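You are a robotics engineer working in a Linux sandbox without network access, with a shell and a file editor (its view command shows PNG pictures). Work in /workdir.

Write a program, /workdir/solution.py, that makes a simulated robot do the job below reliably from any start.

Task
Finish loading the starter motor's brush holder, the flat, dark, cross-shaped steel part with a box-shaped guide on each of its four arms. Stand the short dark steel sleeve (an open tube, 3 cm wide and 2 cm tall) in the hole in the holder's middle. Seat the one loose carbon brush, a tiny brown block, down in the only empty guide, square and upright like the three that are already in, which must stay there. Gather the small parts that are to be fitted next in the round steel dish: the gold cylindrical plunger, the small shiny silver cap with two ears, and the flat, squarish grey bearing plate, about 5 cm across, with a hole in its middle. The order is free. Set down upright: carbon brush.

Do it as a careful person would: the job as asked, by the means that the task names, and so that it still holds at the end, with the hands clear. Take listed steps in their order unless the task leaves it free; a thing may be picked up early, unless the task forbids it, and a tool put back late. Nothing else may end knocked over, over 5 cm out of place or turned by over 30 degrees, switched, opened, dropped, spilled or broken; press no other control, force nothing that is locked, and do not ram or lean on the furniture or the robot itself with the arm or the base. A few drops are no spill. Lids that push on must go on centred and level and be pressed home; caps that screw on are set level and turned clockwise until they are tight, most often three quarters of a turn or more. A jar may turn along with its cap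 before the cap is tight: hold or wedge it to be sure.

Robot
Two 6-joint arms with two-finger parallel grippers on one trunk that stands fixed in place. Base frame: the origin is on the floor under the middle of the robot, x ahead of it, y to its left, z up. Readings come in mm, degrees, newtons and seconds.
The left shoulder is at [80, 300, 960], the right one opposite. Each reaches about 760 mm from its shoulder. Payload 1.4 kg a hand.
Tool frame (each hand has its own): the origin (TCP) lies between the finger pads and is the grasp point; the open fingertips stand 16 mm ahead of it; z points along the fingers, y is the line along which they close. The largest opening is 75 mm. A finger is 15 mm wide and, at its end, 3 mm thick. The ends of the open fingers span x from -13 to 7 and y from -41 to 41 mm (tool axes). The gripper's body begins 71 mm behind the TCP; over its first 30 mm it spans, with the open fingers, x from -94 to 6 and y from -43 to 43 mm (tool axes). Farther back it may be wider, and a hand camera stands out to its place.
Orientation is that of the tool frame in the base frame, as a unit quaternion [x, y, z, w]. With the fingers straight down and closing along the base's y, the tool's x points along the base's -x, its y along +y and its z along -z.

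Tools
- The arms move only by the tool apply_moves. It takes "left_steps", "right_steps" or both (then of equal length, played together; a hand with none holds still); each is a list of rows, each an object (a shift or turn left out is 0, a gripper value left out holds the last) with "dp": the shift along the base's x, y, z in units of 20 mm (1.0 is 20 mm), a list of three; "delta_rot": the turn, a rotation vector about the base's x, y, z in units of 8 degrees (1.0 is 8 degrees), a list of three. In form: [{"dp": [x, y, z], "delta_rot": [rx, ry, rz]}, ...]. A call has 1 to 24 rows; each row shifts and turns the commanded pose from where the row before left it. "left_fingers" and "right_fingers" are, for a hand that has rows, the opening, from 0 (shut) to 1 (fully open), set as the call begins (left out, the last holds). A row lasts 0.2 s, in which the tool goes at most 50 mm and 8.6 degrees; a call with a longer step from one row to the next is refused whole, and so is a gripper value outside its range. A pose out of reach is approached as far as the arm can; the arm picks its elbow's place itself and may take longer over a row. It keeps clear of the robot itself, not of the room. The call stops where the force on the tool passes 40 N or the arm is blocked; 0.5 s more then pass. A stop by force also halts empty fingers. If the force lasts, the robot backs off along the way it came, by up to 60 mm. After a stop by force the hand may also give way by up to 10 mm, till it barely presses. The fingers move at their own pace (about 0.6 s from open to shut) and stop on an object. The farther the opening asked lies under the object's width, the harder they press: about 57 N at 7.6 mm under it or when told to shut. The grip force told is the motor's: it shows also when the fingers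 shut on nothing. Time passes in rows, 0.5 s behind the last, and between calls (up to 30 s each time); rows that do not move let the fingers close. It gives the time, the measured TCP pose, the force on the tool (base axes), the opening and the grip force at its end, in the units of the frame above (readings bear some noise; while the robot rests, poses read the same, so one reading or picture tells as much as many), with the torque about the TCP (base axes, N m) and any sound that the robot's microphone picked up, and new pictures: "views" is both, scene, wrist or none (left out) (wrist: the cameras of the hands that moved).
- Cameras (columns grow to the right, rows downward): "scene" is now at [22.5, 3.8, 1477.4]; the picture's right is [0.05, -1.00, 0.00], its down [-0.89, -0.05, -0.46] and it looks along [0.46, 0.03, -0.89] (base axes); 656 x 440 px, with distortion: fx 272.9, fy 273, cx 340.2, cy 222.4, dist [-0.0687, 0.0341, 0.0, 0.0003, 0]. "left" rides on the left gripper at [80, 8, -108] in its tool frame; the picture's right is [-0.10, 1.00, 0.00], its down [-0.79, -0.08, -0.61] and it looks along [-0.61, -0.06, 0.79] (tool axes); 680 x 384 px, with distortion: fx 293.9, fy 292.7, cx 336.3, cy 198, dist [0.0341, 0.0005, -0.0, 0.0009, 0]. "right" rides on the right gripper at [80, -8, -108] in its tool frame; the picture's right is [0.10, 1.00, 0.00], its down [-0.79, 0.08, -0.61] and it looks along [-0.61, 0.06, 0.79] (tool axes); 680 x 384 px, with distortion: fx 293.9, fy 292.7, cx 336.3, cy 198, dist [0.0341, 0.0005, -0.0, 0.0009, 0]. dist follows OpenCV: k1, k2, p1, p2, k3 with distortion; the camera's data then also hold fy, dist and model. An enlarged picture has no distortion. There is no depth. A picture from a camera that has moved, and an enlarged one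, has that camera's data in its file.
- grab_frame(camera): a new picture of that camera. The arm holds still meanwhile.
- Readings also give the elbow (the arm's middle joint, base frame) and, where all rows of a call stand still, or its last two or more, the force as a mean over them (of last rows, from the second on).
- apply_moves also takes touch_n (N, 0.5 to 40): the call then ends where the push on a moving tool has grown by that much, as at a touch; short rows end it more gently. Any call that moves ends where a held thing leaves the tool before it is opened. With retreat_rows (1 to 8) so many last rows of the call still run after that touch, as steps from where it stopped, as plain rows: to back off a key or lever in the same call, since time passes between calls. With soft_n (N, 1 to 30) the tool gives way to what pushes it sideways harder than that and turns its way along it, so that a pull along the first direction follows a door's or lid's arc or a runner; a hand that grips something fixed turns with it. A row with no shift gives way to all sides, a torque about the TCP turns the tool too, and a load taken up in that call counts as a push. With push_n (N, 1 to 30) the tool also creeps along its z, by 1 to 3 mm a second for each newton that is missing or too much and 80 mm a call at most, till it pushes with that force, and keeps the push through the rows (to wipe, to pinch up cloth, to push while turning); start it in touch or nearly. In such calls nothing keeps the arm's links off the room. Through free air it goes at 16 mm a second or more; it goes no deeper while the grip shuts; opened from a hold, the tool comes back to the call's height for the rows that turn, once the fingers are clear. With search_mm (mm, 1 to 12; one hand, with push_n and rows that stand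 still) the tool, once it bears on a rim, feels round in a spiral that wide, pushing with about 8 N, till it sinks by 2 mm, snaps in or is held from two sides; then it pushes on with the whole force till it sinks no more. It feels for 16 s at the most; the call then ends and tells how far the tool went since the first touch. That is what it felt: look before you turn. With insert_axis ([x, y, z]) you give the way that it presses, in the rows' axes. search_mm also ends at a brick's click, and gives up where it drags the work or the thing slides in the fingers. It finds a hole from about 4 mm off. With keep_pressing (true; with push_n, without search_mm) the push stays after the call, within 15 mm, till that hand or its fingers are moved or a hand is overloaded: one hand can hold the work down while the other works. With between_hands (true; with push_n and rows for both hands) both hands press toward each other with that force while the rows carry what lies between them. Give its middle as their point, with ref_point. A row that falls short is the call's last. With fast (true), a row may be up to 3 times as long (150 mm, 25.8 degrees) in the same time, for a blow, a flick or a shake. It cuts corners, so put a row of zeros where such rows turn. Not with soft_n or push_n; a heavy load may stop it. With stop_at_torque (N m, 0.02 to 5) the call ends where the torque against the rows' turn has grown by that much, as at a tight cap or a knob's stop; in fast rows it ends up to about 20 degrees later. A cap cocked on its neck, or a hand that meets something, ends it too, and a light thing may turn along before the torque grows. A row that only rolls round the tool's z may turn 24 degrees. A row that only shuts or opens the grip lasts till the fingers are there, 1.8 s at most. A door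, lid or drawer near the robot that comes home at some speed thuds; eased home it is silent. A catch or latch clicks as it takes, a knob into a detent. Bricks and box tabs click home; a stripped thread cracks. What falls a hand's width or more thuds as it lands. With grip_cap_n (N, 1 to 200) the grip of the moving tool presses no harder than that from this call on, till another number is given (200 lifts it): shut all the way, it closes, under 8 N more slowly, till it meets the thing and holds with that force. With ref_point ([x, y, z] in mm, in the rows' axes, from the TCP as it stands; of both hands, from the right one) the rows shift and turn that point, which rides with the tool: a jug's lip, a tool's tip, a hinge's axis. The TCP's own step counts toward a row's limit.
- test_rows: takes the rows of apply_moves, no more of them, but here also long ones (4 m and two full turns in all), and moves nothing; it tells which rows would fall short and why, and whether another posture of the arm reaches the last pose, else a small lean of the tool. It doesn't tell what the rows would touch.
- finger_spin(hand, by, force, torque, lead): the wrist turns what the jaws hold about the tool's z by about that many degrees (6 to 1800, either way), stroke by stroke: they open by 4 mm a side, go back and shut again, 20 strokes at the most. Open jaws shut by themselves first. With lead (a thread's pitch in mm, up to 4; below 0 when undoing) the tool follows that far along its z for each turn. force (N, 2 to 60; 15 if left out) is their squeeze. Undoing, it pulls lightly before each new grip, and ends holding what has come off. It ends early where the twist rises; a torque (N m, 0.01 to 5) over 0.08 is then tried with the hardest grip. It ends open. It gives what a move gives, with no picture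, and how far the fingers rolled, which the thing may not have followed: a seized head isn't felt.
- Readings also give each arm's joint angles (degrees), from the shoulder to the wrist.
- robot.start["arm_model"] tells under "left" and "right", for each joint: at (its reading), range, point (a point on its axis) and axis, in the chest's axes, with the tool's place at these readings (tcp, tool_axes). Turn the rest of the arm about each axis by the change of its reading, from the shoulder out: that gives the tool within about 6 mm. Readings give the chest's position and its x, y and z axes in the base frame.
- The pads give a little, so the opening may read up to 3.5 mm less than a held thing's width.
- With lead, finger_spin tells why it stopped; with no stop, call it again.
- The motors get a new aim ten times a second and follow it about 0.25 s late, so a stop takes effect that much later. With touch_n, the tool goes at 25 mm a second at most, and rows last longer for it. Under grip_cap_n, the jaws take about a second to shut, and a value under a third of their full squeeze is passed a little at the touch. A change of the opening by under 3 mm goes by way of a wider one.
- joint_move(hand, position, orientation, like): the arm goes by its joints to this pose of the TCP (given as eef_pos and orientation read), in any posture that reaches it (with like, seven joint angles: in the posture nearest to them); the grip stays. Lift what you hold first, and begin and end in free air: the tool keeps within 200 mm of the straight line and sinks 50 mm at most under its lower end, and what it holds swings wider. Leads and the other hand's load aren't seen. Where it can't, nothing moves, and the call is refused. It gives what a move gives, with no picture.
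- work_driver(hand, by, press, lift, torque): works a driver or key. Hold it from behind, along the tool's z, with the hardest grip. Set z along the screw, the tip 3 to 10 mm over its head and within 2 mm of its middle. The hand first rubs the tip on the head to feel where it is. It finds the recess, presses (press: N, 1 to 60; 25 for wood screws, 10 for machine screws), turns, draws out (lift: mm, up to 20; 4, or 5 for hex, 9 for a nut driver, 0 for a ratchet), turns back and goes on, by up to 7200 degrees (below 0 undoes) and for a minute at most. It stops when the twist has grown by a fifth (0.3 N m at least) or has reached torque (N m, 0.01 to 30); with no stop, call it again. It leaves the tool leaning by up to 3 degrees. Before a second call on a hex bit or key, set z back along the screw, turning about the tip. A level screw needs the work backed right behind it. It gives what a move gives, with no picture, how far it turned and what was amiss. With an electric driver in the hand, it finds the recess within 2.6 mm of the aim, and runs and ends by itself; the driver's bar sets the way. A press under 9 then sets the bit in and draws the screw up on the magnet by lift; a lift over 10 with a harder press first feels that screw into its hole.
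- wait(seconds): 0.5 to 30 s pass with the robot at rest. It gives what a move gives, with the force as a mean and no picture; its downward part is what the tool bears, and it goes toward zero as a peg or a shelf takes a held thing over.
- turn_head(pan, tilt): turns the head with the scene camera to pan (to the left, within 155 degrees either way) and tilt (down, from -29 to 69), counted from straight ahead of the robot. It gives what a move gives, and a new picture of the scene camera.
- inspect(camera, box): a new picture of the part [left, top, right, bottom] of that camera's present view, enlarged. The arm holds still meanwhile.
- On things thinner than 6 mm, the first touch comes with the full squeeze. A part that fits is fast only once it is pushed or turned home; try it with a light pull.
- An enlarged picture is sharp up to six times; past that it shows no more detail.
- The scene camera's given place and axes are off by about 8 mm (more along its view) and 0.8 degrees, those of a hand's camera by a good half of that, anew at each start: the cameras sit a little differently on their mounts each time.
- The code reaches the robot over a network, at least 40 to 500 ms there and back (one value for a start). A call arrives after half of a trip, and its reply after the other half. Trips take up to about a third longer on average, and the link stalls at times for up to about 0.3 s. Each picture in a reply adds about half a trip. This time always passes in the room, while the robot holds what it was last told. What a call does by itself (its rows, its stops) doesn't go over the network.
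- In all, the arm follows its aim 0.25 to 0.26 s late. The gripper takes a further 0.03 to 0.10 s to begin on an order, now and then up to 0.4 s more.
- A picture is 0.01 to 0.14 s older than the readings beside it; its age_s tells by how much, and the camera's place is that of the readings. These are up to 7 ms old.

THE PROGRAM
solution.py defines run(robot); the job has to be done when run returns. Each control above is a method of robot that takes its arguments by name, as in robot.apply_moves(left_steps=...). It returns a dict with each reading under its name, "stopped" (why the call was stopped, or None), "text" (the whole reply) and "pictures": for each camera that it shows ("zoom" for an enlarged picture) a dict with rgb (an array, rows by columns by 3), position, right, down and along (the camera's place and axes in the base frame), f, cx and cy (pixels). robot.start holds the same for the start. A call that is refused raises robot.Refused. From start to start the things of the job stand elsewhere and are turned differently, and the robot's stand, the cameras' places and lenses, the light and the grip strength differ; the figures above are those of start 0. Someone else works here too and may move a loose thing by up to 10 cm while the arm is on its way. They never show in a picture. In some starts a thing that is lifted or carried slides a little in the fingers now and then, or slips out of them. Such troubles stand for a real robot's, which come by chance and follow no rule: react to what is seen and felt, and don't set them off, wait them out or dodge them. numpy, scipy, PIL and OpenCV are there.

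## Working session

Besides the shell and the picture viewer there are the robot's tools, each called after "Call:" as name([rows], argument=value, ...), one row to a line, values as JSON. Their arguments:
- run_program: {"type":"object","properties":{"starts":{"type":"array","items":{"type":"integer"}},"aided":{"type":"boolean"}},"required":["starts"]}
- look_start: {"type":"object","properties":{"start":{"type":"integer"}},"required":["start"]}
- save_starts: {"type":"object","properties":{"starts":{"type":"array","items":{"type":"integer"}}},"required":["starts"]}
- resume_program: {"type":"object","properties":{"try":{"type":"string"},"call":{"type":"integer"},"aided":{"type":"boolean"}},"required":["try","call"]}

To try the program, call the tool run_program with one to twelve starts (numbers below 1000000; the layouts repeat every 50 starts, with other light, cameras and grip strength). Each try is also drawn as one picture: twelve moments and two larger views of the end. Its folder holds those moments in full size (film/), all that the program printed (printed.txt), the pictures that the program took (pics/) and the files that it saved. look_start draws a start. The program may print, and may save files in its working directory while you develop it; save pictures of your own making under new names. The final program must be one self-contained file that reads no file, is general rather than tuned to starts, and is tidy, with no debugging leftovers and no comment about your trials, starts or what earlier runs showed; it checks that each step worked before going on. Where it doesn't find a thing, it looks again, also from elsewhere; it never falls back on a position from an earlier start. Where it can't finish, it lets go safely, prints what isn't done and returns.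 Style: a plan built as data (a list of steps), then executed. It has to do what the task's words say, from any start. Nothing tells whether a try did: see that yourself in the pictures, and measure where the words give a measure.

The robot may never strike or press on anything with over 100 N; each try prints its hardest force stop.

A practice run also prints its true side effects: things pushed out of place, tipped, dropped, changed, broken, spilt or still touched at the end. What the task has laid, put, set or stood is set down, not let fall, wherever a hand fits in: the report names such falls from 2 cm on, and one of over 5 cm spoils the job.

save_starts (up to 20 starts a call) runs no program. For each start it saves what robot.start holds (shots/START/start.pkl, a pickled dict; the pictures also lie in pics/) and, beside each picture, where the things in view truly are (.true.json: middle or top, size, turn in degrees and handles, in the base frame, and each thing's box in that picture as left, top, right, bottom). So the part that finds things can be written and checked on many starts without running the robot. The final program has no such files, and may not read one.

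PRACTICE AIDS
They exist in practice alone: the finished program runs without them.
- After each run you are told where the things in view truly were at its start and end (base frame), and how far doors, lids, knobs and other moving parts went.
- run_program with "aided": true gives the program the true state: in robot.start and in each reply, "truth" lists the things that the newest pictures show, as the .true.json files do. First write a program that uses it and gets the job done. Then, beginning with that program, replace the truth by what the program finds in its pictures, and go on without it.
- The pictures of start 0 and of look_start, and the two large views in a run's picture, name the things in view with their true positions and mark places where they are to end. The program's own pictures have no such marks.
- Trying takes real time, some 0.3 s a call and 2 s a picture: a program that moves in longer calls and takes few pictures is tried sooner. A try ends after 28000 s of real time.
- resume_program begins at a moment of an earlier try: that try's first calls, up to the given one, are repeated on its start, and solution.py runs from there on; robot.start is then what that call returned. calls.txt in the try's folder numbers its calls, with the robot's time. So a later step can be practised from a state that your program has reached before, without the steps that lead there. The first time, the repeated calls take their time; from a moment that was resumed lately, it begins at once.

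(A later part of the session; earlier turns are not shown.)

```bash
cd /workdir && ls && wc -l src/* && cat build.py
```

```text
base.py
build.py
cal.py
calf.py
dev.py
ds.pkl
e1.py
e2.py
e3.py
e4.py
e5.py
e6.py
e7.py
e8.py
e9.py
ed.py
fake.py
kin.py
mkds.py
mont.py
obs.pkl
pics
runs
shots
shp.py
solution.py
src
start0
t1.py
t10.py
t11.py
t12.py
t13.py
t14.py
t15.py
t16.py
t17.py
t18.py
t19.py
t2.py
t20.py
t21.py
t22.py
t23.py
t24.py
t3.py
t4.py
t5.py
t6.py
t7.py
t8.py
t9.py
v
   75 src/10_geom.py
   86 src/20_view.py
   87 src/30_shape.py
   90 src/40_fit.py
   59 src/42_search.py
  168 src/44_parts.py
   88 src/45_map.py
   87 src/50_chain.py
   81 src/52_hand.py
  153 src/60_arm.py
  138 src/70_shop.py
  117 src/75_route.py
  142 src/80_skill.py
   68 src/85_plan.py
   57 src/90_dbg.py
 1496 total
import glob,sys
final='final' in sys.argv
out=''
for f in sorted(glob.glob('/workdir/src/*.py')):
    if final and 'dbg' in f: continue
    out+=''.join(l for l in open(f) if not (final and '#dbg' in l)).rstrip('\n')+'\n\n'
out=out.rstrip('\n')+'\n'
if final: out=out.replace('import time\n','')
for a in sys.argv[1:]:
    if a.endswith('.py'): out+='\n'+open(a).read()
compile(out,'solution.py','exec');open('/workdir/solution.py','w').write(out);print(out.count('\n'),'lines')
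```

```bash
cd /workdir && cat src/10_geom* src/20_view* src/30_shape* src/40_fit*
```

```text
import time
from dataclasses import dataclass
from itertools import combinations, product

import cv2
import numpy as np
from scipy.spatial import ConvexHull
from scipy.spatial.transform import Rotation

BENCH_Z = 800.0
UP = np.array([0.0, 0.0, 1.0])


# ---------------------------------------------------------------- geometry

def unit(v):
    v = np.asarray(v, float)
    return v / (np.linalg.norm(v, axis=-1, keepdims=True) + 1e-12)


def rot(vec_deg):
    return cv2.Rodrigues(np.radians(np.asarray(vec_deg, float)))[0]


def rotvec(R):
    return Rotation.from_matrix(R).as_rotvec(degrees=True)


def pose(p=(0, 0, 0), R=np.eye(3)):
    T = np.eye(4)
    T[:3, :3], T[:3, 3] = R, p
    return T


def inv(T):
    return pose(-T[:3, :3].T @ T[:3, 3], T[:3, :3].T)


def apply(T, points):
    return np.asarray(points, float) @ T[:3, :3].T + T[:3, 3]


def shifted(T, by):
    return pose(T[:3, 3] + by, T[:3, :3])


def nudged(T, step):
    """T shifted by step[:3] and turned about its own origin by step[3:], both in outer axes."""
    return pose(T[:3, 3] + step[:3], rot(step[3:]) @ T[:3, :3])


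def gap(A, B):
    """The step that nudges B onto A."""
    return np.r_[A[:3, 3] - B[:3, 3], rotvec(A[:3, :3] @ B[:3, :3].T)]


def on_bench(x, y, yaw=0.0):
    return pose((x, y, BENCH_Z), rot((0, 0, yaw)))


def heading(v):
    return np.degrees(np.arctan2(v[1], v[0]))


def wrap(angle, period=360.0):
    return (angle + period / 2) % period - period / 2


def angle_between(a, b):
    return np.degrees(np.arccos(np.clip(unit(a) @ unit(b), -1, 1)))


def apart(a, b):
    return float(np.hypot(a[0] - b[0], a[1] - b[1]))


# ---------------------------------------------------------------- pictures

class View:
    """An undistorted picture with its camera's pose T."""

    def __init__(self, picture):
        self.K = np.array([[picture["f"], 0, picture["cx"]],
                           [0, picture.get("fy", picture["f"]), picture["cy"]], [0, 0, 1.0]])
        self.rgb = np.ascontiguousarray(picture["rgb"])
        if picture.get("dist") is not None:
            self.rgb = cv2.undistort(self.rgb, self.K, np.asarray(picture["dist"], float))
        axes = np.array([picture["right"], picture["down"], picture["along"]]).T
        self.told = pose(picture["position"], Rotation.from_matrix(axes).as_matrix())
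        self.T = self.told
        self.size = self.rgb.shape[1::-1]
        self.log = np.log(self.rgb.astype(np.float32) + 15)
        self.bench = np.median(self.log[::6, ::6], (0, 1))
        self._slopes = {}

    @property
    def eye(self):
        return self.T[:3, 3]

    def project(self, points):
        p = apply(inv(self.T), points) @ self.K.T
        return p[..., :2] / np.maximum(p[..., 2:], 1e-6)

    def inside(self, uv, margin=3):
        return np.all((uv > margin) & (uv < np.array(self.size) - 1 - margin), axis=-1)

    def scale(self, point):
        """Pixels per mm at that point."""
        return self.K[0, 0] / max(apply(inv(self.T), point)[2], 20.0)

    def on_plane(self, uv, z):
        uv = np.asarray(uv, float)
        ray = np.concatenate([uv, np.ones_like(uv[..., :1])], -1) @ np.linalg.inv(self.K).T @ self.T[:3, :3].T
        return self.eye + ray * ((z - self.eye[2]) / np.minimum(ray[..., 2:], -1e-6))

    def plane_map(self, corner, z, mm):
        """Homography from a top view (rows along x, columns along y, mm per pixel) to this picture."""
        grid = np.array([[0, mm, corner[0]], [mm, 0, corner[1]], [0, 0, z], [0, 0, 1.0]])
        return self.K @ (inv(self.T) @ grid)[:3]

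    def top_view(self, image, corner, shape, z=BENCH_Z, mm=1.0):
        return cv2.warpPerspective(image, self.plane_map(corner, z, mm), tuple(shape[::-1]),
                                   flags=cv2.INTER_LINEAR | cv2.WARP_INVERSE_MAP)

    def slopes(self, sigma):
        """Column and row derivatives of the log colours."""
        if sigma not in self._slopes:
            soft = cv2.GaussianBlur(self.log, (0, 0), sigma)
            self._slopes[sigma] = [cv2.Scharr(soft, cv2.CV_32F, *d) / 32 for d in ((1, 0), (0, 1))]
        return self._slopes[sigma]

    def colour(self, points):
        """Mean log colour at those of the points that the picture shows."""
        uv = self.project(np.atleast_2d(points))
        uv = uv[self.inside(uv, 0)]
        return sample(self.log, uv[None])[0].mean(0) if len(uv) else np.full(3, np.nan)


def sample(image, uv):
    uv = uv.astype(np.float32)
    return cv2.remap(image, uv[..., 0], uv[..., 1], cv2.INTER_LINEAR, borderMode=cv2.BORDER_REPLICATE)



class Camera:
    def __init__(self, robot, name):
        picture = robot.start["pictures"][name]
        self.robot, self.name, self.first = robot, name, View(picture)
        self.dist = np.asarray(picture["dist"], float)

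    def frame(self):
        return View(self.robot.grab_frame(camera=self.name)["pictures"][self.name])

    def zoom(self, T, centre, span):
        """An enlarged picture of span mm round the centre, with the camera at T."""
        K, size, local = self.first.K, np.array(self.first.size), apply(inv(T), centre)
        uv = cv2.projectPoints(local[None], np.zeros(3), np.zeros(3), K, self.dist)[0].ravel()
        half = size / 2 / np.clip(size[1] * local[2] / (K[0, 0] * span), 1.1, 6)
        uv = np.clip(uv, half, size - half)
        box = np.round(np.r_[uv - half, uv + half]).astype(int).tolist()
        return View(self.robot.inspect(camera=self.name, box=box)["pictures"]["zoom"])

# ---------------------------------------------------------------- wire models

class Shape:
    """The edges of a thing, and convex solids that hide the edges behind them."""

    def __init__(self, spacing):
        self.spacing = spacing
        self.points, self.tangents, self.bright = np.zeros((3, 0, 3))
        self.solids, self.limbs = [], []

    def _add(self, points, tangents, bright=(0, 0, 0)):
        self.points = np.vstack([self.points, points])
        self.tangents = np.vstack([self.tangents, unit(np.broadcast_to(tangents, points.shape))])
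        self.bright = np.vstack([self.bright, np.broadcast_to(bright, points.shape)])

    def _stations(self, length):
        n = max(1, round(length / self.spacing))
        return ((np.arange(n) + 0.5) / n)[:, None]

    def line(self, a, b, bright=(0, 0, 0)):
        """bright points to the edge's brighter side, where that is known."""
        a, b = np.asarray(a, float), np.asarray(b, float)
        self._add(a + self._stations(np.linalg.norm(b - a)) * (b - a), b - a, bright)

    def path(self, corners, closed=False):
        for a, b in zip(corners, list(corners[1:]) + list(corners[:1]) * closed):
            self.line(a, b)

    def ring(self, r, centre, bright=0, span=(0, 360), T=np.eye(4)):
        """A circle about the z of T; bright is 1 if it is brighter outside, -1 if inside."""
        a = np.radians(span[0] + (span[1] - span[0]) * self._stations(np.radians(span[1] - span[0]) * r))
        out = np.c_[np.cos(a), np.sin(a), 0 * a] @ T[:3, :3].T
        self._add(apply(T, centre) + r * out, np.cross(T[:3, 2], out), bright * out)

    def solid(self, corners):
        self.solids.append(np.unique(ConvexHull(corners).equations.round(5), axis=0))

    def block(self, lo, hi, T=np.eye(4)):
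        self.solid(apply(T, list(product(*zip(lo, hi)))))

    def box(self, lo, hi, T=np.eye(4)):
        self.block(lo, hi, T)
        for a, b in combinations(product(*zip(lo, hi)), 2):
            if np.count_nonzero(np.subtract(a, b)) == 1:
                self.line(apply(T, a), apply(T, b))

    def drum(self, r0, z0, r1, z1, T=np.eye(4)):
        """A solid of revolution about the z of T; its outline counts as an edge."""
        a = np.radians(np.arange(0, 360, 15))
        self.solid(apply(T, np.vstack([np.c_[r * np.cos(a), r * np.sin(a), z + 0 * a] for r, z in ((r0, z0), (r1, z1))])))
        self.limbs.append((r0, z0, r1, z1, T))

    def outline(self, eye):
        """The edges with the outlines of the drums, hidden or not, from an eye in the thing's frame."""
        parts = [(self.points, self.tangents, self.bright)]
        for r0, z0, r1, z1, T in self.limbs:
            e = apply(inv(T), eye)
            reach = (r0 + (r1 - r0) * (e[2] - z0) / (z1 - z0)) / max(np.hypot(*e[:2]), 1e-6)
            for side in (-1, 1) if abs(reach) < 0.9 else ():
                a = np.arctan2(e[1], e[0]) + side * np.arccos(reach)
                lo, hi = apply(T, [(r * np.cos(a), r * np.sin(a), z) for r, z in ((r0, z0), (r1, z1))])
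                points = lo + self._stations(abs(z1 - z0)) * (hi - lo)
                parts.append((points, np.broadcast_to(unit(hi - lo), points.shape), 0 * points))
        return [np.vstack(column) for column in zip(*parts)]

    def hides(self, points, eye, margin=-0.2):
        """Which points have a solid, grown by margin, between them and the eye."""
        hidden = np.zeros(len(points), bool)
        for planes in self.solids:
            start = points @ planes[:, :3].T + planes[:, 3] - margin
            rate = (eye - points) @ planes[:, :3].T
            t = -start / np.where(np.abs(rate) < 1e-9, 1e-9, rate)
            enter = np.where(rate <= -1e-9, t, 0).max(1)
            hidden |= np.maximum(enter, 0) < np.where(rate > -1e-9, t, 1).min(1)
        return hidden

    def seen(self, T, eye, others=()):
        """Places, directions and bright sides of the visible edges, with the thing at T."""
        local = apply(inv(T), eye)
        points, tangents, bright = self.outline(local)
        keep = ~self.hides(points, local)
        points = apply(T, points)
        for shape, at in others:
            keep &= ~shape.hides(apply(inv(at), points), apply(inv(at), eye), 0.4)
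        return points[keep], tangents[keep] @ T[:3, :3].T, bright[keep] @ T[:3, :3].T


# ---------------------------------------------------------------- fitting models to pictures

EDGE_SLOPE = 0.035      # change of log brightness per pixel at which an edge counts half


def edge_offsets(view, points, tangents, bright, reach):
    """For each edge point, the picture's best edge within reach mm across it.

    Gives which points are in view, their normals, the offsets (pixels) and the edges' quality (0 to 1)."""
    uv = view.project(points)
    along = view.project(points + 0.05 * tangents) - uv
    scale = view.scale(points.mean(0))
    keep = view.inside(uv) & (np.linalg.norm(along, axis=1) > 0.012 * scale)
    if not keep.any():
        return keep, np.zeros((0, 2)), np.zeros(0), np.zeros(0)
    uv, along = uv[keep], unit(along[keep])
    normal = along @ np.array([[0, 1.0], [-1, 0]])
    sign = np.sign(np.sum((view.project(points[keep] + 0.05 * bright[keep]) - uv) * normal, 1).round(4))

    width = max(reach * scale, 1.5)
    steps = np.arange(-np.ceil(2 * width) - 1, np.ceil(2 * width) + 2) / 2
    line = uv[:, None] + steps[:, None] * normal[:, None]
    spread = np.linspace(-1, 1, 5) * np.clip(0.5 * scale, 1, 5)
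    du, dv = [np.mean([sample(g, line + s * along[:, None]) for s in spread], 0) for g in view.slopes(0.8)]
    across = du * normal[:, None, :1] + dv * normal[:, None, 1:]
    lengthwise = du * along[:, None, :1] + dv * along[:, None, 1:]
    power, stray = (across ** 2).mean(2), (lengthwise ** 2).mean(2)
    quality = power / (power + 6 * stray + EDGE_SLOPE ** 2)
    quality *= np.where(sign[:, None] * across.mean(2) < 0, 0.2, 1)
    peak = (power[:, 1:-1] >= power[:, :-2]) & (power[:, 1:-1] > power[:, 2:])
    merit = quality[:, 1:-1] * peak
    best = (merit * power[:, 1:-1] ** 0.1 * np.exp(-(steps[1:-1] / width) ** 2)).argmax(1)
    rows = np.arange(len(uv))
    a, b, c = (np.sqrt(power[rows, best + k]) for k in range(3))
    between = np.clip(0.5 * (a - c) / np.minimum(a - 2 * b + c, -1e-9), -0.5, 0.5)
    return keep, normal, steps[best + 1] + between / 2, merit[rows, best]


def pixel_rates(view, points, normal, pivot):
    """How far each point moves along its normal per mm and degree of a nudge about the pivot."""
    local = apply(inv(view.T), points)
    n = normal * np.diag(view.K)[:2]
    push = np.c_[n, -np.sum(n * local[:, :2], 1) / local[:, 2]] / local[:, 2:] @ view.T[:3, :3].T
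    return np.c_[push, np.radians(np.cross(points - pivot, push))]


@dataclass
class Fit:
    T: np.ndarray
    score: float        # share of the visible edges that the picture bears out
    shown: float        # length of the visible edges, mm

    @property
    def p(self):
        return self.T[:3, 3]

    @property
    def yaw(self):
        return heading(self.T[:3, 0])


def fit_shape(view, shape, T, slack, reaches, others=(), prior=None, axes=np.eye(3)):
    """Moves the shape from T onto the picture's edges, looking as far as each of reaches (mm) in turn.

    slack tells how far (mm, degrees) it is likely to lie from the prior, along and about the axes."""
    prior = T if prior is None else prior
    frame = np.kron(np.eye(2), axes)
    stiffness = frame @ np.diag(np.asarray(slack, float) ** -2) @ frame.T
    score = shown = 0.0
    for reach in reaches:
        points, tangents, bright = shape.seen(T, view.eye, others)
        if len(points) < 8:
            return Fit(T, 0.0, 0.0)
        keep, normal, offset, quality = edge_offsets(view, points, tangents, bright, reach)
        if keep.sum() < 8:
            return Fit(T, 0.0, 0.0)
        scale = view.scale(T[:3, 3])
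        rates = pixel_rates(view, points[keep], normal, T[:3, 3])
        width = max(0.4 * reach * scale, 0.7)
        step, pull = np.zeros(6), stiffness @ gap(prior, T)
        for _ in range(4):
            weight = quality / (1 + ((offset - rates @ step) / width) ** 2) ** 2 / (3 * width) ** 2
            step = np.linalg.solve(rates.T * weight @ rates + stiffness, rates.T * weight @ offset + pull)
        T = nudged(T, step)
        tolerance = max(0.25 * scale, 0.9)
        score = float(np.mean(quality * np.exp(-0.5 * ((offset - rates @ step) / tolerance) ** 2)))
        shown = keep.sum() * shape.spacing
    return Fit(T, score, shown)
```

```bash
cd /workdir && cat src/50_chain* src/52_hand* src/60_arm* e9.py
```

```text
# ---------------------------------------------------------------- an arm's geometry

class Chain:
    """An arm's six joints, and an estimate of how its true pose differs from the motors' readings."""
    JOINTS = [0, 1, 3, 4, 5, 6]
    LEAST_ELBOW = 18.0      # an arm near its full stretch follows its commands badly

    def __init__(self, start, side):
        model = start["arm_model"][side]
        chest = pose(start["chest position"], np.array(start["chest axes"]).T)
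        self.at, self.limits, points, axes = (np.array(model[key], float)[self.JOINTS]
                                              for key in ("at", "range", "point", "axis"))
        self.limits[2, 0] = self.LEAST_ELBOW
        self.points, self.axes = apply(chest, points), unit(axes @ chest[:3, :3].T)
        self.tool = chest @ pose(model["tcp"], Rotation.from_matrix(np.array(model["tool_axes"]).T).as_matrix())
        square = np.r_[0, self.at[1:4], 90, 0]
        self.at, (self.tool, self.points, self.axes) = square, self.posed(square)
        self.wrist = self.points[5] + self.axes[5] * ((self.points[4] - self.points[5]) @ self.axes[5])
        self.wrist_frame = Rotation.from_matrix(self.axes[3:].T * (1, 1, -1)).as_matrix()
        # The errors: six joint offsets, a shift of the base and a turn of the hand about the TCP.
        self.error = np.zeros(12)
        self.doubt = np.diag(np.array([1, 1, 1, 2.5, 2, 3.5, 12, 10, 4, 0.6, 0.6, 0.6]) ** 2)
        self.last_fixed = None

    def posed(self, q):
        """The tool's pose, and each joint's point and axis, at the joint angles q."""
        T, points, axes = np.eye(4), np.zeros((6, 3)), np.zeros((6, 3))
        for k in range(6):
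            points[k], axes[k] = apply(T, self.points[k]), T[:3, :3] @ self.axes[k]
            R = rot(self.axes[k] * (q[k] - self.at[k]))
            T = T @ pose(self.points[k] - R @ self.points[k], R)
        return T @ self.tool, points, axes

    def forward(self, q):
        return self.posed(q)[0]

    def inverse(self, T):
        """Joint angles for the pose, whatever their limits; None if it is out of reach."""
        move = T @ inv(self.tool)
        out = apply(move, self.wrist) - self.points[0]
        turn = heading(out) - heading(self.wrist - self.points[0])
        M = self.wrist_frame.T @ rot((0, 0, -turn)) @ move[:3, :3] @ self.wrist_frame
        pitch, swing, roll = np.arctan2(-M[1, 2], M[2, 2]), np.arcsin(M[0, 2]), np.arctan2(M[0, 1], M[0, 0])
        shoulder, elbow, fore, wrist = (np.vstack([self.points[1:4], self.wrist]) - self.points[0]) @ (1j, 0, 1)
        target = rot((0, 0, -turn)) @ out @ (1j, 0, 1)
        upper, lower, span = elbow - shoulder, fore - elbow, target - shoulder - (wrist - fore) * np.exp(1j * pitch)
        cosine = (abs(span) ** 2 - abs(upper) ** 2 - abs(lower) ** 2) / (2 * abs(upper * lower))
        if abs(cosine) > 1:
            return None
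        bend = np.arccos(cosine) - np.angle(lower / upper)
        lift = np.angle(span / (upper + lower * np.exp(1j * bend)))
        return self.at + np.r_[turn * np.sign(self.axes[0, 2]), np.degrees([lift, bend, pitch - lift - bend, swing, roll])]

    def true_pose(self, q):
        return shifted(self.forward(q + self.error[:6]), self.error[6:9]) @ pose(R=rot(self.error[9:]))

    def solve(self, T):
        """The readings at which the tool truly stands at T; None if it is out of reach."""
        q = self.inverse(shifted(T, -self.error[6:9]) @ pose(R=rot(-self.error[9:])))
        return None if q is None else q - self.error[:6]

    def room(self, q):
        """Degrees to the nearest joint limit."""
        return -90.0 if q is None else float(np.minimum(q - self.limits[:, 0], self.limits[:, 1] - q).min())

    def spread(self, q):
        """The true pose's nudge per unit of each error, and the errors' covariance on coming to q."""
        T, points, axes = self.posed(q + self.error[:6])
        rates = np.vstack([np.radians(np.cross(axes, T[:3, 3] - points)).T, axes.T])
        moved = 0.0 if self.last_fixed is None else np.linalg.norm((q - self.last_fixed)[:5]) / 30
        drift = np.r_[np.full(6, 0.1), np.full(3, 0.4), np.full(3, 0.06)] ** 2 * (0.3 + moved)
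        return np.c_[rates, np.eye(6, 3), np.vstack([np.zeros((3, 3)), T[:3, :3]])], self.doubt + np.diag(drift)

    def covariance(self, q):
        rates, doubt = self.spread(q)
        return rates @ doubt @ rates.T

    def learn(self, q, T, information):
        """Takes in that the tool truly stood at T, with that inverse covariance, at the readings q."""
        before = self.error.copy()
        for _ in range(3):
            rates, doubt = self.spread(q)
            gain = doubt @ rates.T @ np.linalg.solve(information @ rates @ doubt @ rates.T + np.eye(6), information)
            self.error = before + gain @ (gap(T, self.true_pose(q)) + rates @ (self.error - before))
        self.doubt, self.last_fixed = doubt - gain @ rates @ doubt, q

# ---------------------------------------------------------------- the hand, and what it must keep clear of

TIP_CORNERS = np.array([(-5.7, 0, 17.7), (7.3, 0, 17.7)])


def tool_turn(closing, lean):
    """The tool's axes when the fingers close level along that heading and lean away from the camera."""
    return rot((0, 0, closing - 90)) @ rot((0, -lean, 0)) @ np.diag([-1.0, 1, -1])


def pinching(point, closing, lean):
    """The tool's pose with the lowest part of the pads at the point."""
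    R = tool_turn(closing, lean)
    middle = R @ (np.clip(1 + 0.19 * lean, -5.7, 7.3), 0, 17.7)
    return pose(np.asarray(point) - [*middle[:2], (TIP_CORNERS @ R[2]).min()], R)


def finger_shape(opening):
    """The fingers' outlines, in the tool frame."""
    shape = Shape(0.8)
    for s in (-1, 1):
        def at(*corners):
            return [(x, s * (opening / 2 + y), z) for x, y, z in corners]

        for _ in range(3):
            shape.path(at((7, 0.2, 16), (7, 2.6, 16)))
        shape.path(at((7, 3.27, 14), (7, 7.75, -10.8), (7, 13.55, -25)))
        shape.path(at((7, -0.1, 15), (7, 1.36, -20)))
        if opening > 25:
            shape.path(at((6, -0.1, 16), (-4, -0.1, 16), (-26.5, 0.2, -10)))
    return shape


def finger_solids(opening):
    shape = Shape(1.0)
    for s in (-1, 1):
        shape.solid([(x, s * (opening / 2 + y), z) for z, back, thick in ((16, -4, 3), (-45, -57, 18))
                     for x in (back, 7) for y in (0, thick)])
    return shape


def hand_points(opening):
    """Points on the outside of a hand, in the tool frame; away from the tips they stand out by a safe distance."""
    levels = ((17.7, -5.7, 7.3, 3), (9, -13, 7.3, 4.5), (2, -19, 8, 6), (-10, -30, 9, 10), (-25, -50, 12, 18),
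              (-45, -76, 14, 32), (-62, -102, 14, 34), (-100, -102, 14, 34))
    fingers = [(x, s * (opening / 2 + y), z) for z, back, front, thick in levels
               for x in np.linspace(back, front, 4) for y in (0, thick) for s in (-1, 1)]
    camera = [(x, y, z) for x, z in ((68, -112), (92, -98), (108, -118)) for y in (-22, -8, 8, 22)]
    return np.array(fingers + camera)


class Terrain:
    """Heights above the bench of what stands on it, widened by a margin (mm); beyond clear_to stand other things."""
    CORNER, CELL, SHAPE = np.array([0, -700]), 2.0, (500, 700)

    def __init__(self, places, clear_to, margin):
        self.heights = np.zeros(self.SHAPE, np.uint8)
        for kind, T in places.items():
            layer, points = np.zeros_like(self.heights), apply(T, kind.bulk)
            cv2.fillConvexPoly(layer, cv2.convexHull(self.cells(points)), round(np.ptp(points[:, 2]) + self.floor(points)))
            if kind is DISH:
                cv2.circle(layer, self.cells(T[None, :3, 3])[0].tolist(), round(63 / self.CELL), DISH_FLOOR_Z, -1)
            self.heights = np.maximum(self.heights, layer)
        size = 2 * round(margin / self.CELL) + 1
        self.heights = cv2.dilate(self.heights, cv2.getStructuringElement(cv2.MORPH_ELLIPSE, (size, size)))
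        self.heights[int(clear_to / self.CELL):] = 110

    @staticmethod
    def floor(points):
        rise = points[:, 2].min() - BENCH_Z
        return rise if rise > 2.5 else 0.0

    def cells(self, points):
        """Columns and rows."""
        cells = np.round((points[:, :2] - self.CORNER) / self.CELL)
        return np.clip(cells, 0, np.array(self.SHAPE) - 1).astype(np.int32)[:, ::-1]

    def clearance(self, points):
        column, row = self.cells(points).T
        return float((points[:, 2] - BENCH_Z - self.heights[row, column]).min())

# ---------------------------------------------------------------- moving an arm

class Setback(Exception):
    """Something has gone wrong that a fresh start of the step may mend."""


class Arm:
    PLAY = np.array([0.25, 0.8, 0.55, 0.3, 0.3, 0.3])       # degrees by which friction holds each joint back
    RUN_UP = 24.0                                           # mm over which a landing gets its joints sliding

    def __init__(self, robot, side):
        self.robot, self.side = robot, side
        self.chain, self.camera = Chain(robot.start, side), Camera(robot, side)
        self._read(robot.start)
        self.aim = self.q       # where the joints would come to rest without friction
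        self.told_mount = self.mount = inv(self.chain.forward(self.q)) @ self.camera.first.told
        self.home = pose((250, 480 if side == "left" else -480, 1000), tool_turn(90, 10))
        self.calibrated = False

    def _read(self, reply):
        self._note(pose(reply[self.side + "_eef_pos"], Rotation.from_quat(reply[self.side + "_orientation"]).as_matrix()))
        self.width = reply[self.side + "_gripper_width"]

    def _note(self, reading):
        self.q = self.chain.inverse(reading)

    @property
    def pose(self):
        return self.chain.true_pose(self.q)

    def _call(self, steps, **options):
        rows = [{"dp": (step[:3] / 20).tolist(), "delta_rot": (step[3:] / 8).tolist()} for step in steps]
        reply = self.robot.apply_moves(**{self.side + "_steps": rows}, views="none", **options)
        self._read(reply)
        if reply["stopped"]:
            self.aim = self.q
            raise Setback(reply["stopped"])

    def set_fingers(self, opening, force=200):
        self._call(np.zeros((6, 6)), grip_cap_n=force, **{self.side + "_fingers": float(np.clip(opening / 75, 0, 1))})

    def go(self, path, heed=1.0):
        """Leads the joints through the path, each commanded ahead by its play, and leaves them slack at its end.

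        heed is the share of the miss at the end that later moves make up for."""
        if not len(path):
            return
        aims, passed, way = [self.aim], self.q, np.zeros(6)
        for q in path:
            moves = np.abs(q - passed) > 0.03
            way, passed = np.where(moves, np.sign(q - passed), way), np.where(moves, q, passed)
            aims.append(np.where(way == 0, self.aim, q + way * self.PLAY))
        aims += [aims[-1] - way * self.PLAY] * 2
        poses, steps = [self.chain.forward(q) for q in aims], []
        for step in map(gap, poses[1:], poses):
            parts = int(max(np.linalg.norm(step[:3]) / 48, np.linalg.norm(step[3:]) / 8.4)) + 1
            steps += [step / parts] * parts
        for end in range((len(steps) - 1) % 24 + 1, len(steps) + 1, 24):
            self._call(steps[max(end - 24, 0):end])
        note("  follow", self.side[0], len(steps), "miss", (self.q - path[-1]) * np.where(way, 1, np.nan), way.astype(int), gap(self.chain.forward(self.q), self.chain.forward(path[-1]))[:3], quiet=True)  #dbg
        self.aim = aims[-1] + heed * (self.q - path[-1]) * np.abs(way)

    def angles(self, T):
        """Joint angles for the pose, kept within what the joints can do."""
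        q = self.chain.solve(T)
        if q is None or q[2] < 10:
            raise Setback("a place is out of reach")
        return np.clip(q, self.chain.limits[:, 0] + 2, self.chain.limits[:, 1] - 2)

    def paced(self, way, pace):
        """A path through the joint angles of way, at most pace mm a row, that starts and ends gently."""
        poses = [self.chain.forward(q) for q in way]
        steps = np.array([gap(b, a) for a, b in zip(poses, poses[1:])])
        along = np.r_[0, np.cumsum(np.maximum(np.linalg.norm(steps[:, :3], axis=1), 4.5 * np.linalg.norm(steps[:, 3:], axis=1)))]
        if along[-1] < 1:
            return []
        marks = [0.0]
        while marks[-1] < along[-1] / 2:
            marks.append(marks[-1] + min(pace, 3 + 0.7 * marks[-1]))
        marks = np.array(marks) * along[-1] / 2 / marks[-1]
        marks = np.r_[marks[1:], along[-1] - marks[-2::-1]]
        return list(np.array([np.interp(marks, along, column) for column in np.transpose(way)]).T)

    def upward(self, by):
        """A path straight up."""
        here = self.pose
        way = [self.angles(shifted(here, z * UP)) for z in np.linspace(0, by, 2 + int(by / 15))[1:]]
        return self.paced([self.q] + way, 20) if by > 1 else []

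    def travel(self, goal, terrain, points, headroom):
        """Takes the tool to the goal or above it, with the points (tool frame) headroom mm over the terrain."""
        here, start, end = self.pose, self.q, self.angles(goal)
        length = max(np.linalg.norm(goal[:3, 3] - here[:3, 3]), 2.5 * np.abs(end - start).max(), 1.0)
        shares = np.linspace(0, 1, 3 + int(length / 10))
        swung = [self.chain.true_pose(start + share * (end - start)) for share in shares]
        line = here[:3, 3] + shares[:, None] * (goal[:3, 3] - here[:3, 3])
        for straightness in (1.0, 0.7, 0.35, 0.0):
            poses = [shifted(T, (p - T[:3, 3]) * (straightness, straightness, 1)) for T, p in zip(swung, line)]
            lifts = np.array([max(headroom - terrain.clearance(apply(T, points)), 0) for T in poses])
            lifts = (lifts - 0.6 * length * np.abs(shares - shares[:, None])).max(1)
            poses = [shifted(T, lift * UP) for T, lift in zip(poses, lifts)]
            if all(q is not None and q[2] > min(start[2], end[2], 48) - 6 for q in map(self.chain.solve, poses)):
                break
        self.go(self.upward(lifts[0]) + self.paced([self.angles(T) for T in poses], 30))

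    def land(self, goal, heed=1.0):
        """Comes straight down on the goal, always in the same way, so that friction leaves the same miss."""
        height = max(self.pose[2, 3] - goal[2, 3], self.RUN_UP)
        path = self.upward(goal[2, 3] + height - self.pose[2, 3])
        descent = np.array([self.angles(shifted(goal, z * UP)) for z in np.arange(0, height + 2, 4)[::-1]])
        idle = np.abs(descent[-6] - descent[-1]) < 0.4
        descent[:, idle] = descent[-1, idle]
        path += self.paced([path[-1] if path else self.q, descent[0] - 0.7 * idle], 15)
        self.go(path + [descent[0] - 0.35 * idle, *descent, descent[-1], descent[-1]], heed)

    def _placed(self, view):
        self._note(view.told @ inv(self.told_mount))
        view.T = self.pose @ self.mount
        return view

    def frame(self):
        return self._placed(self.camera.frame())

    def close_up(self, centre, span):
        return self._placed(self.camera.zoom(self.pose @ self.mount, centre, span))

    def fingers(self):
        """The fingers, as something that hides other things."""
        return finger_solids(self.width), self.pose

    def find_fingertips(self):
        """Corrects the camera's place on the hand from where it sees the fingers. Tells how well they fitted."""
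        tips, T = np.array([7.0, 0, 10]), np.eye(4)
        ray = unit(tips - self.told_mount[:3, 3])
        across = unit(np.cross(ray, (0, 1, 0)))
        axes = np.array([across, np.cross(ray, across), ray]).T
        sideways = [(a, b, 0) for a in range(-12, 13, 3) for b in range(-12, 13, 3)]
        lengthwise = [(0, 0, c) for c in range(-21, 22, 3)]
        scores = []
        for opening, span, offsets, slack in ((22, 38, sideways, (6, 6, 0.5)), (75, 66, lengthwise, (1, 1, 6))):
            self.set_fingers(opening)
            view, shape = self.camera.zoom(self.told_mount, apply(T, tips), span), finger_shape(self.width)
            view.T = self.told_mount = inv(self.chain.forward(self.q)) @ view.told
            fit = max((fit_shape(view, shape, shifted(T, axes @ offset), slack + (0.01,) * 3, (2, 1.4, 1, 0.7, 0.5), axes=axes)
                       for offset in offsets), key=lambda fit: fit.score)
            show(view, "fingers", (shape, fit.T))  #dbg
            T = fit.T
            axes[:, 2] = unit(apply(T, tips) - view.eye)
            scores.append(fit.score)
        self.mount = inv(T) @ self.told_mount
        note("fingertips", self.side, T[:3, 3], np.array(scores))  #dbg
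        return min(scores)
def land2(self, goal, pace, run, still):
    path = self.upward(goal[2, 3] + run - self.pose[2, 3])
    descent = np.array([self.angles(shifted(goal, z * UP)) for z in np.arange(0, run + 1, pace)[::-1]])
    idle = np.abs(descent[0] - descent[-1]) < 0.02 * run
    descent[:, idle] = descent[-1, idle]
    path += self.paced([path[-1] if path else self.q, descent[0] - 0.7 * idle], 15)
    self.go(path + [descent[0] - 0.35 * idle, *descent] + [descent[-1]] * still, 0)
VARS=((4,24,3),(4,24,1),(4,24,0),(8,32,2),(8,32,0),(2.5,20,2),(12,24,2))
def _run(robot):
    robot = Recorder(robot)
    shop = Workshop(robot); shop.park(); arm = shop.arms[1]; R = []
    for p, closing, lean in (((470, -170, 865), 0, -30), ((570, -120, 865), 0, -35), ((520, -100, 865), -135, -30)):
        goal = pose(p, tool_turn(closing, lean))
        arm.travel(shifted(goal, 30 * UP), shop.terrain(10), hand_points(30), 20)
        arm.set_fingers(30, 20); arm.land(goal)
        for k in range(10):
            for v in VARS:
                land2(arm, goal, *v); R.append(gap(arm.pose, goal))
        pickle.dump(np.array(R), open('R.pkl', 'wb'))
```

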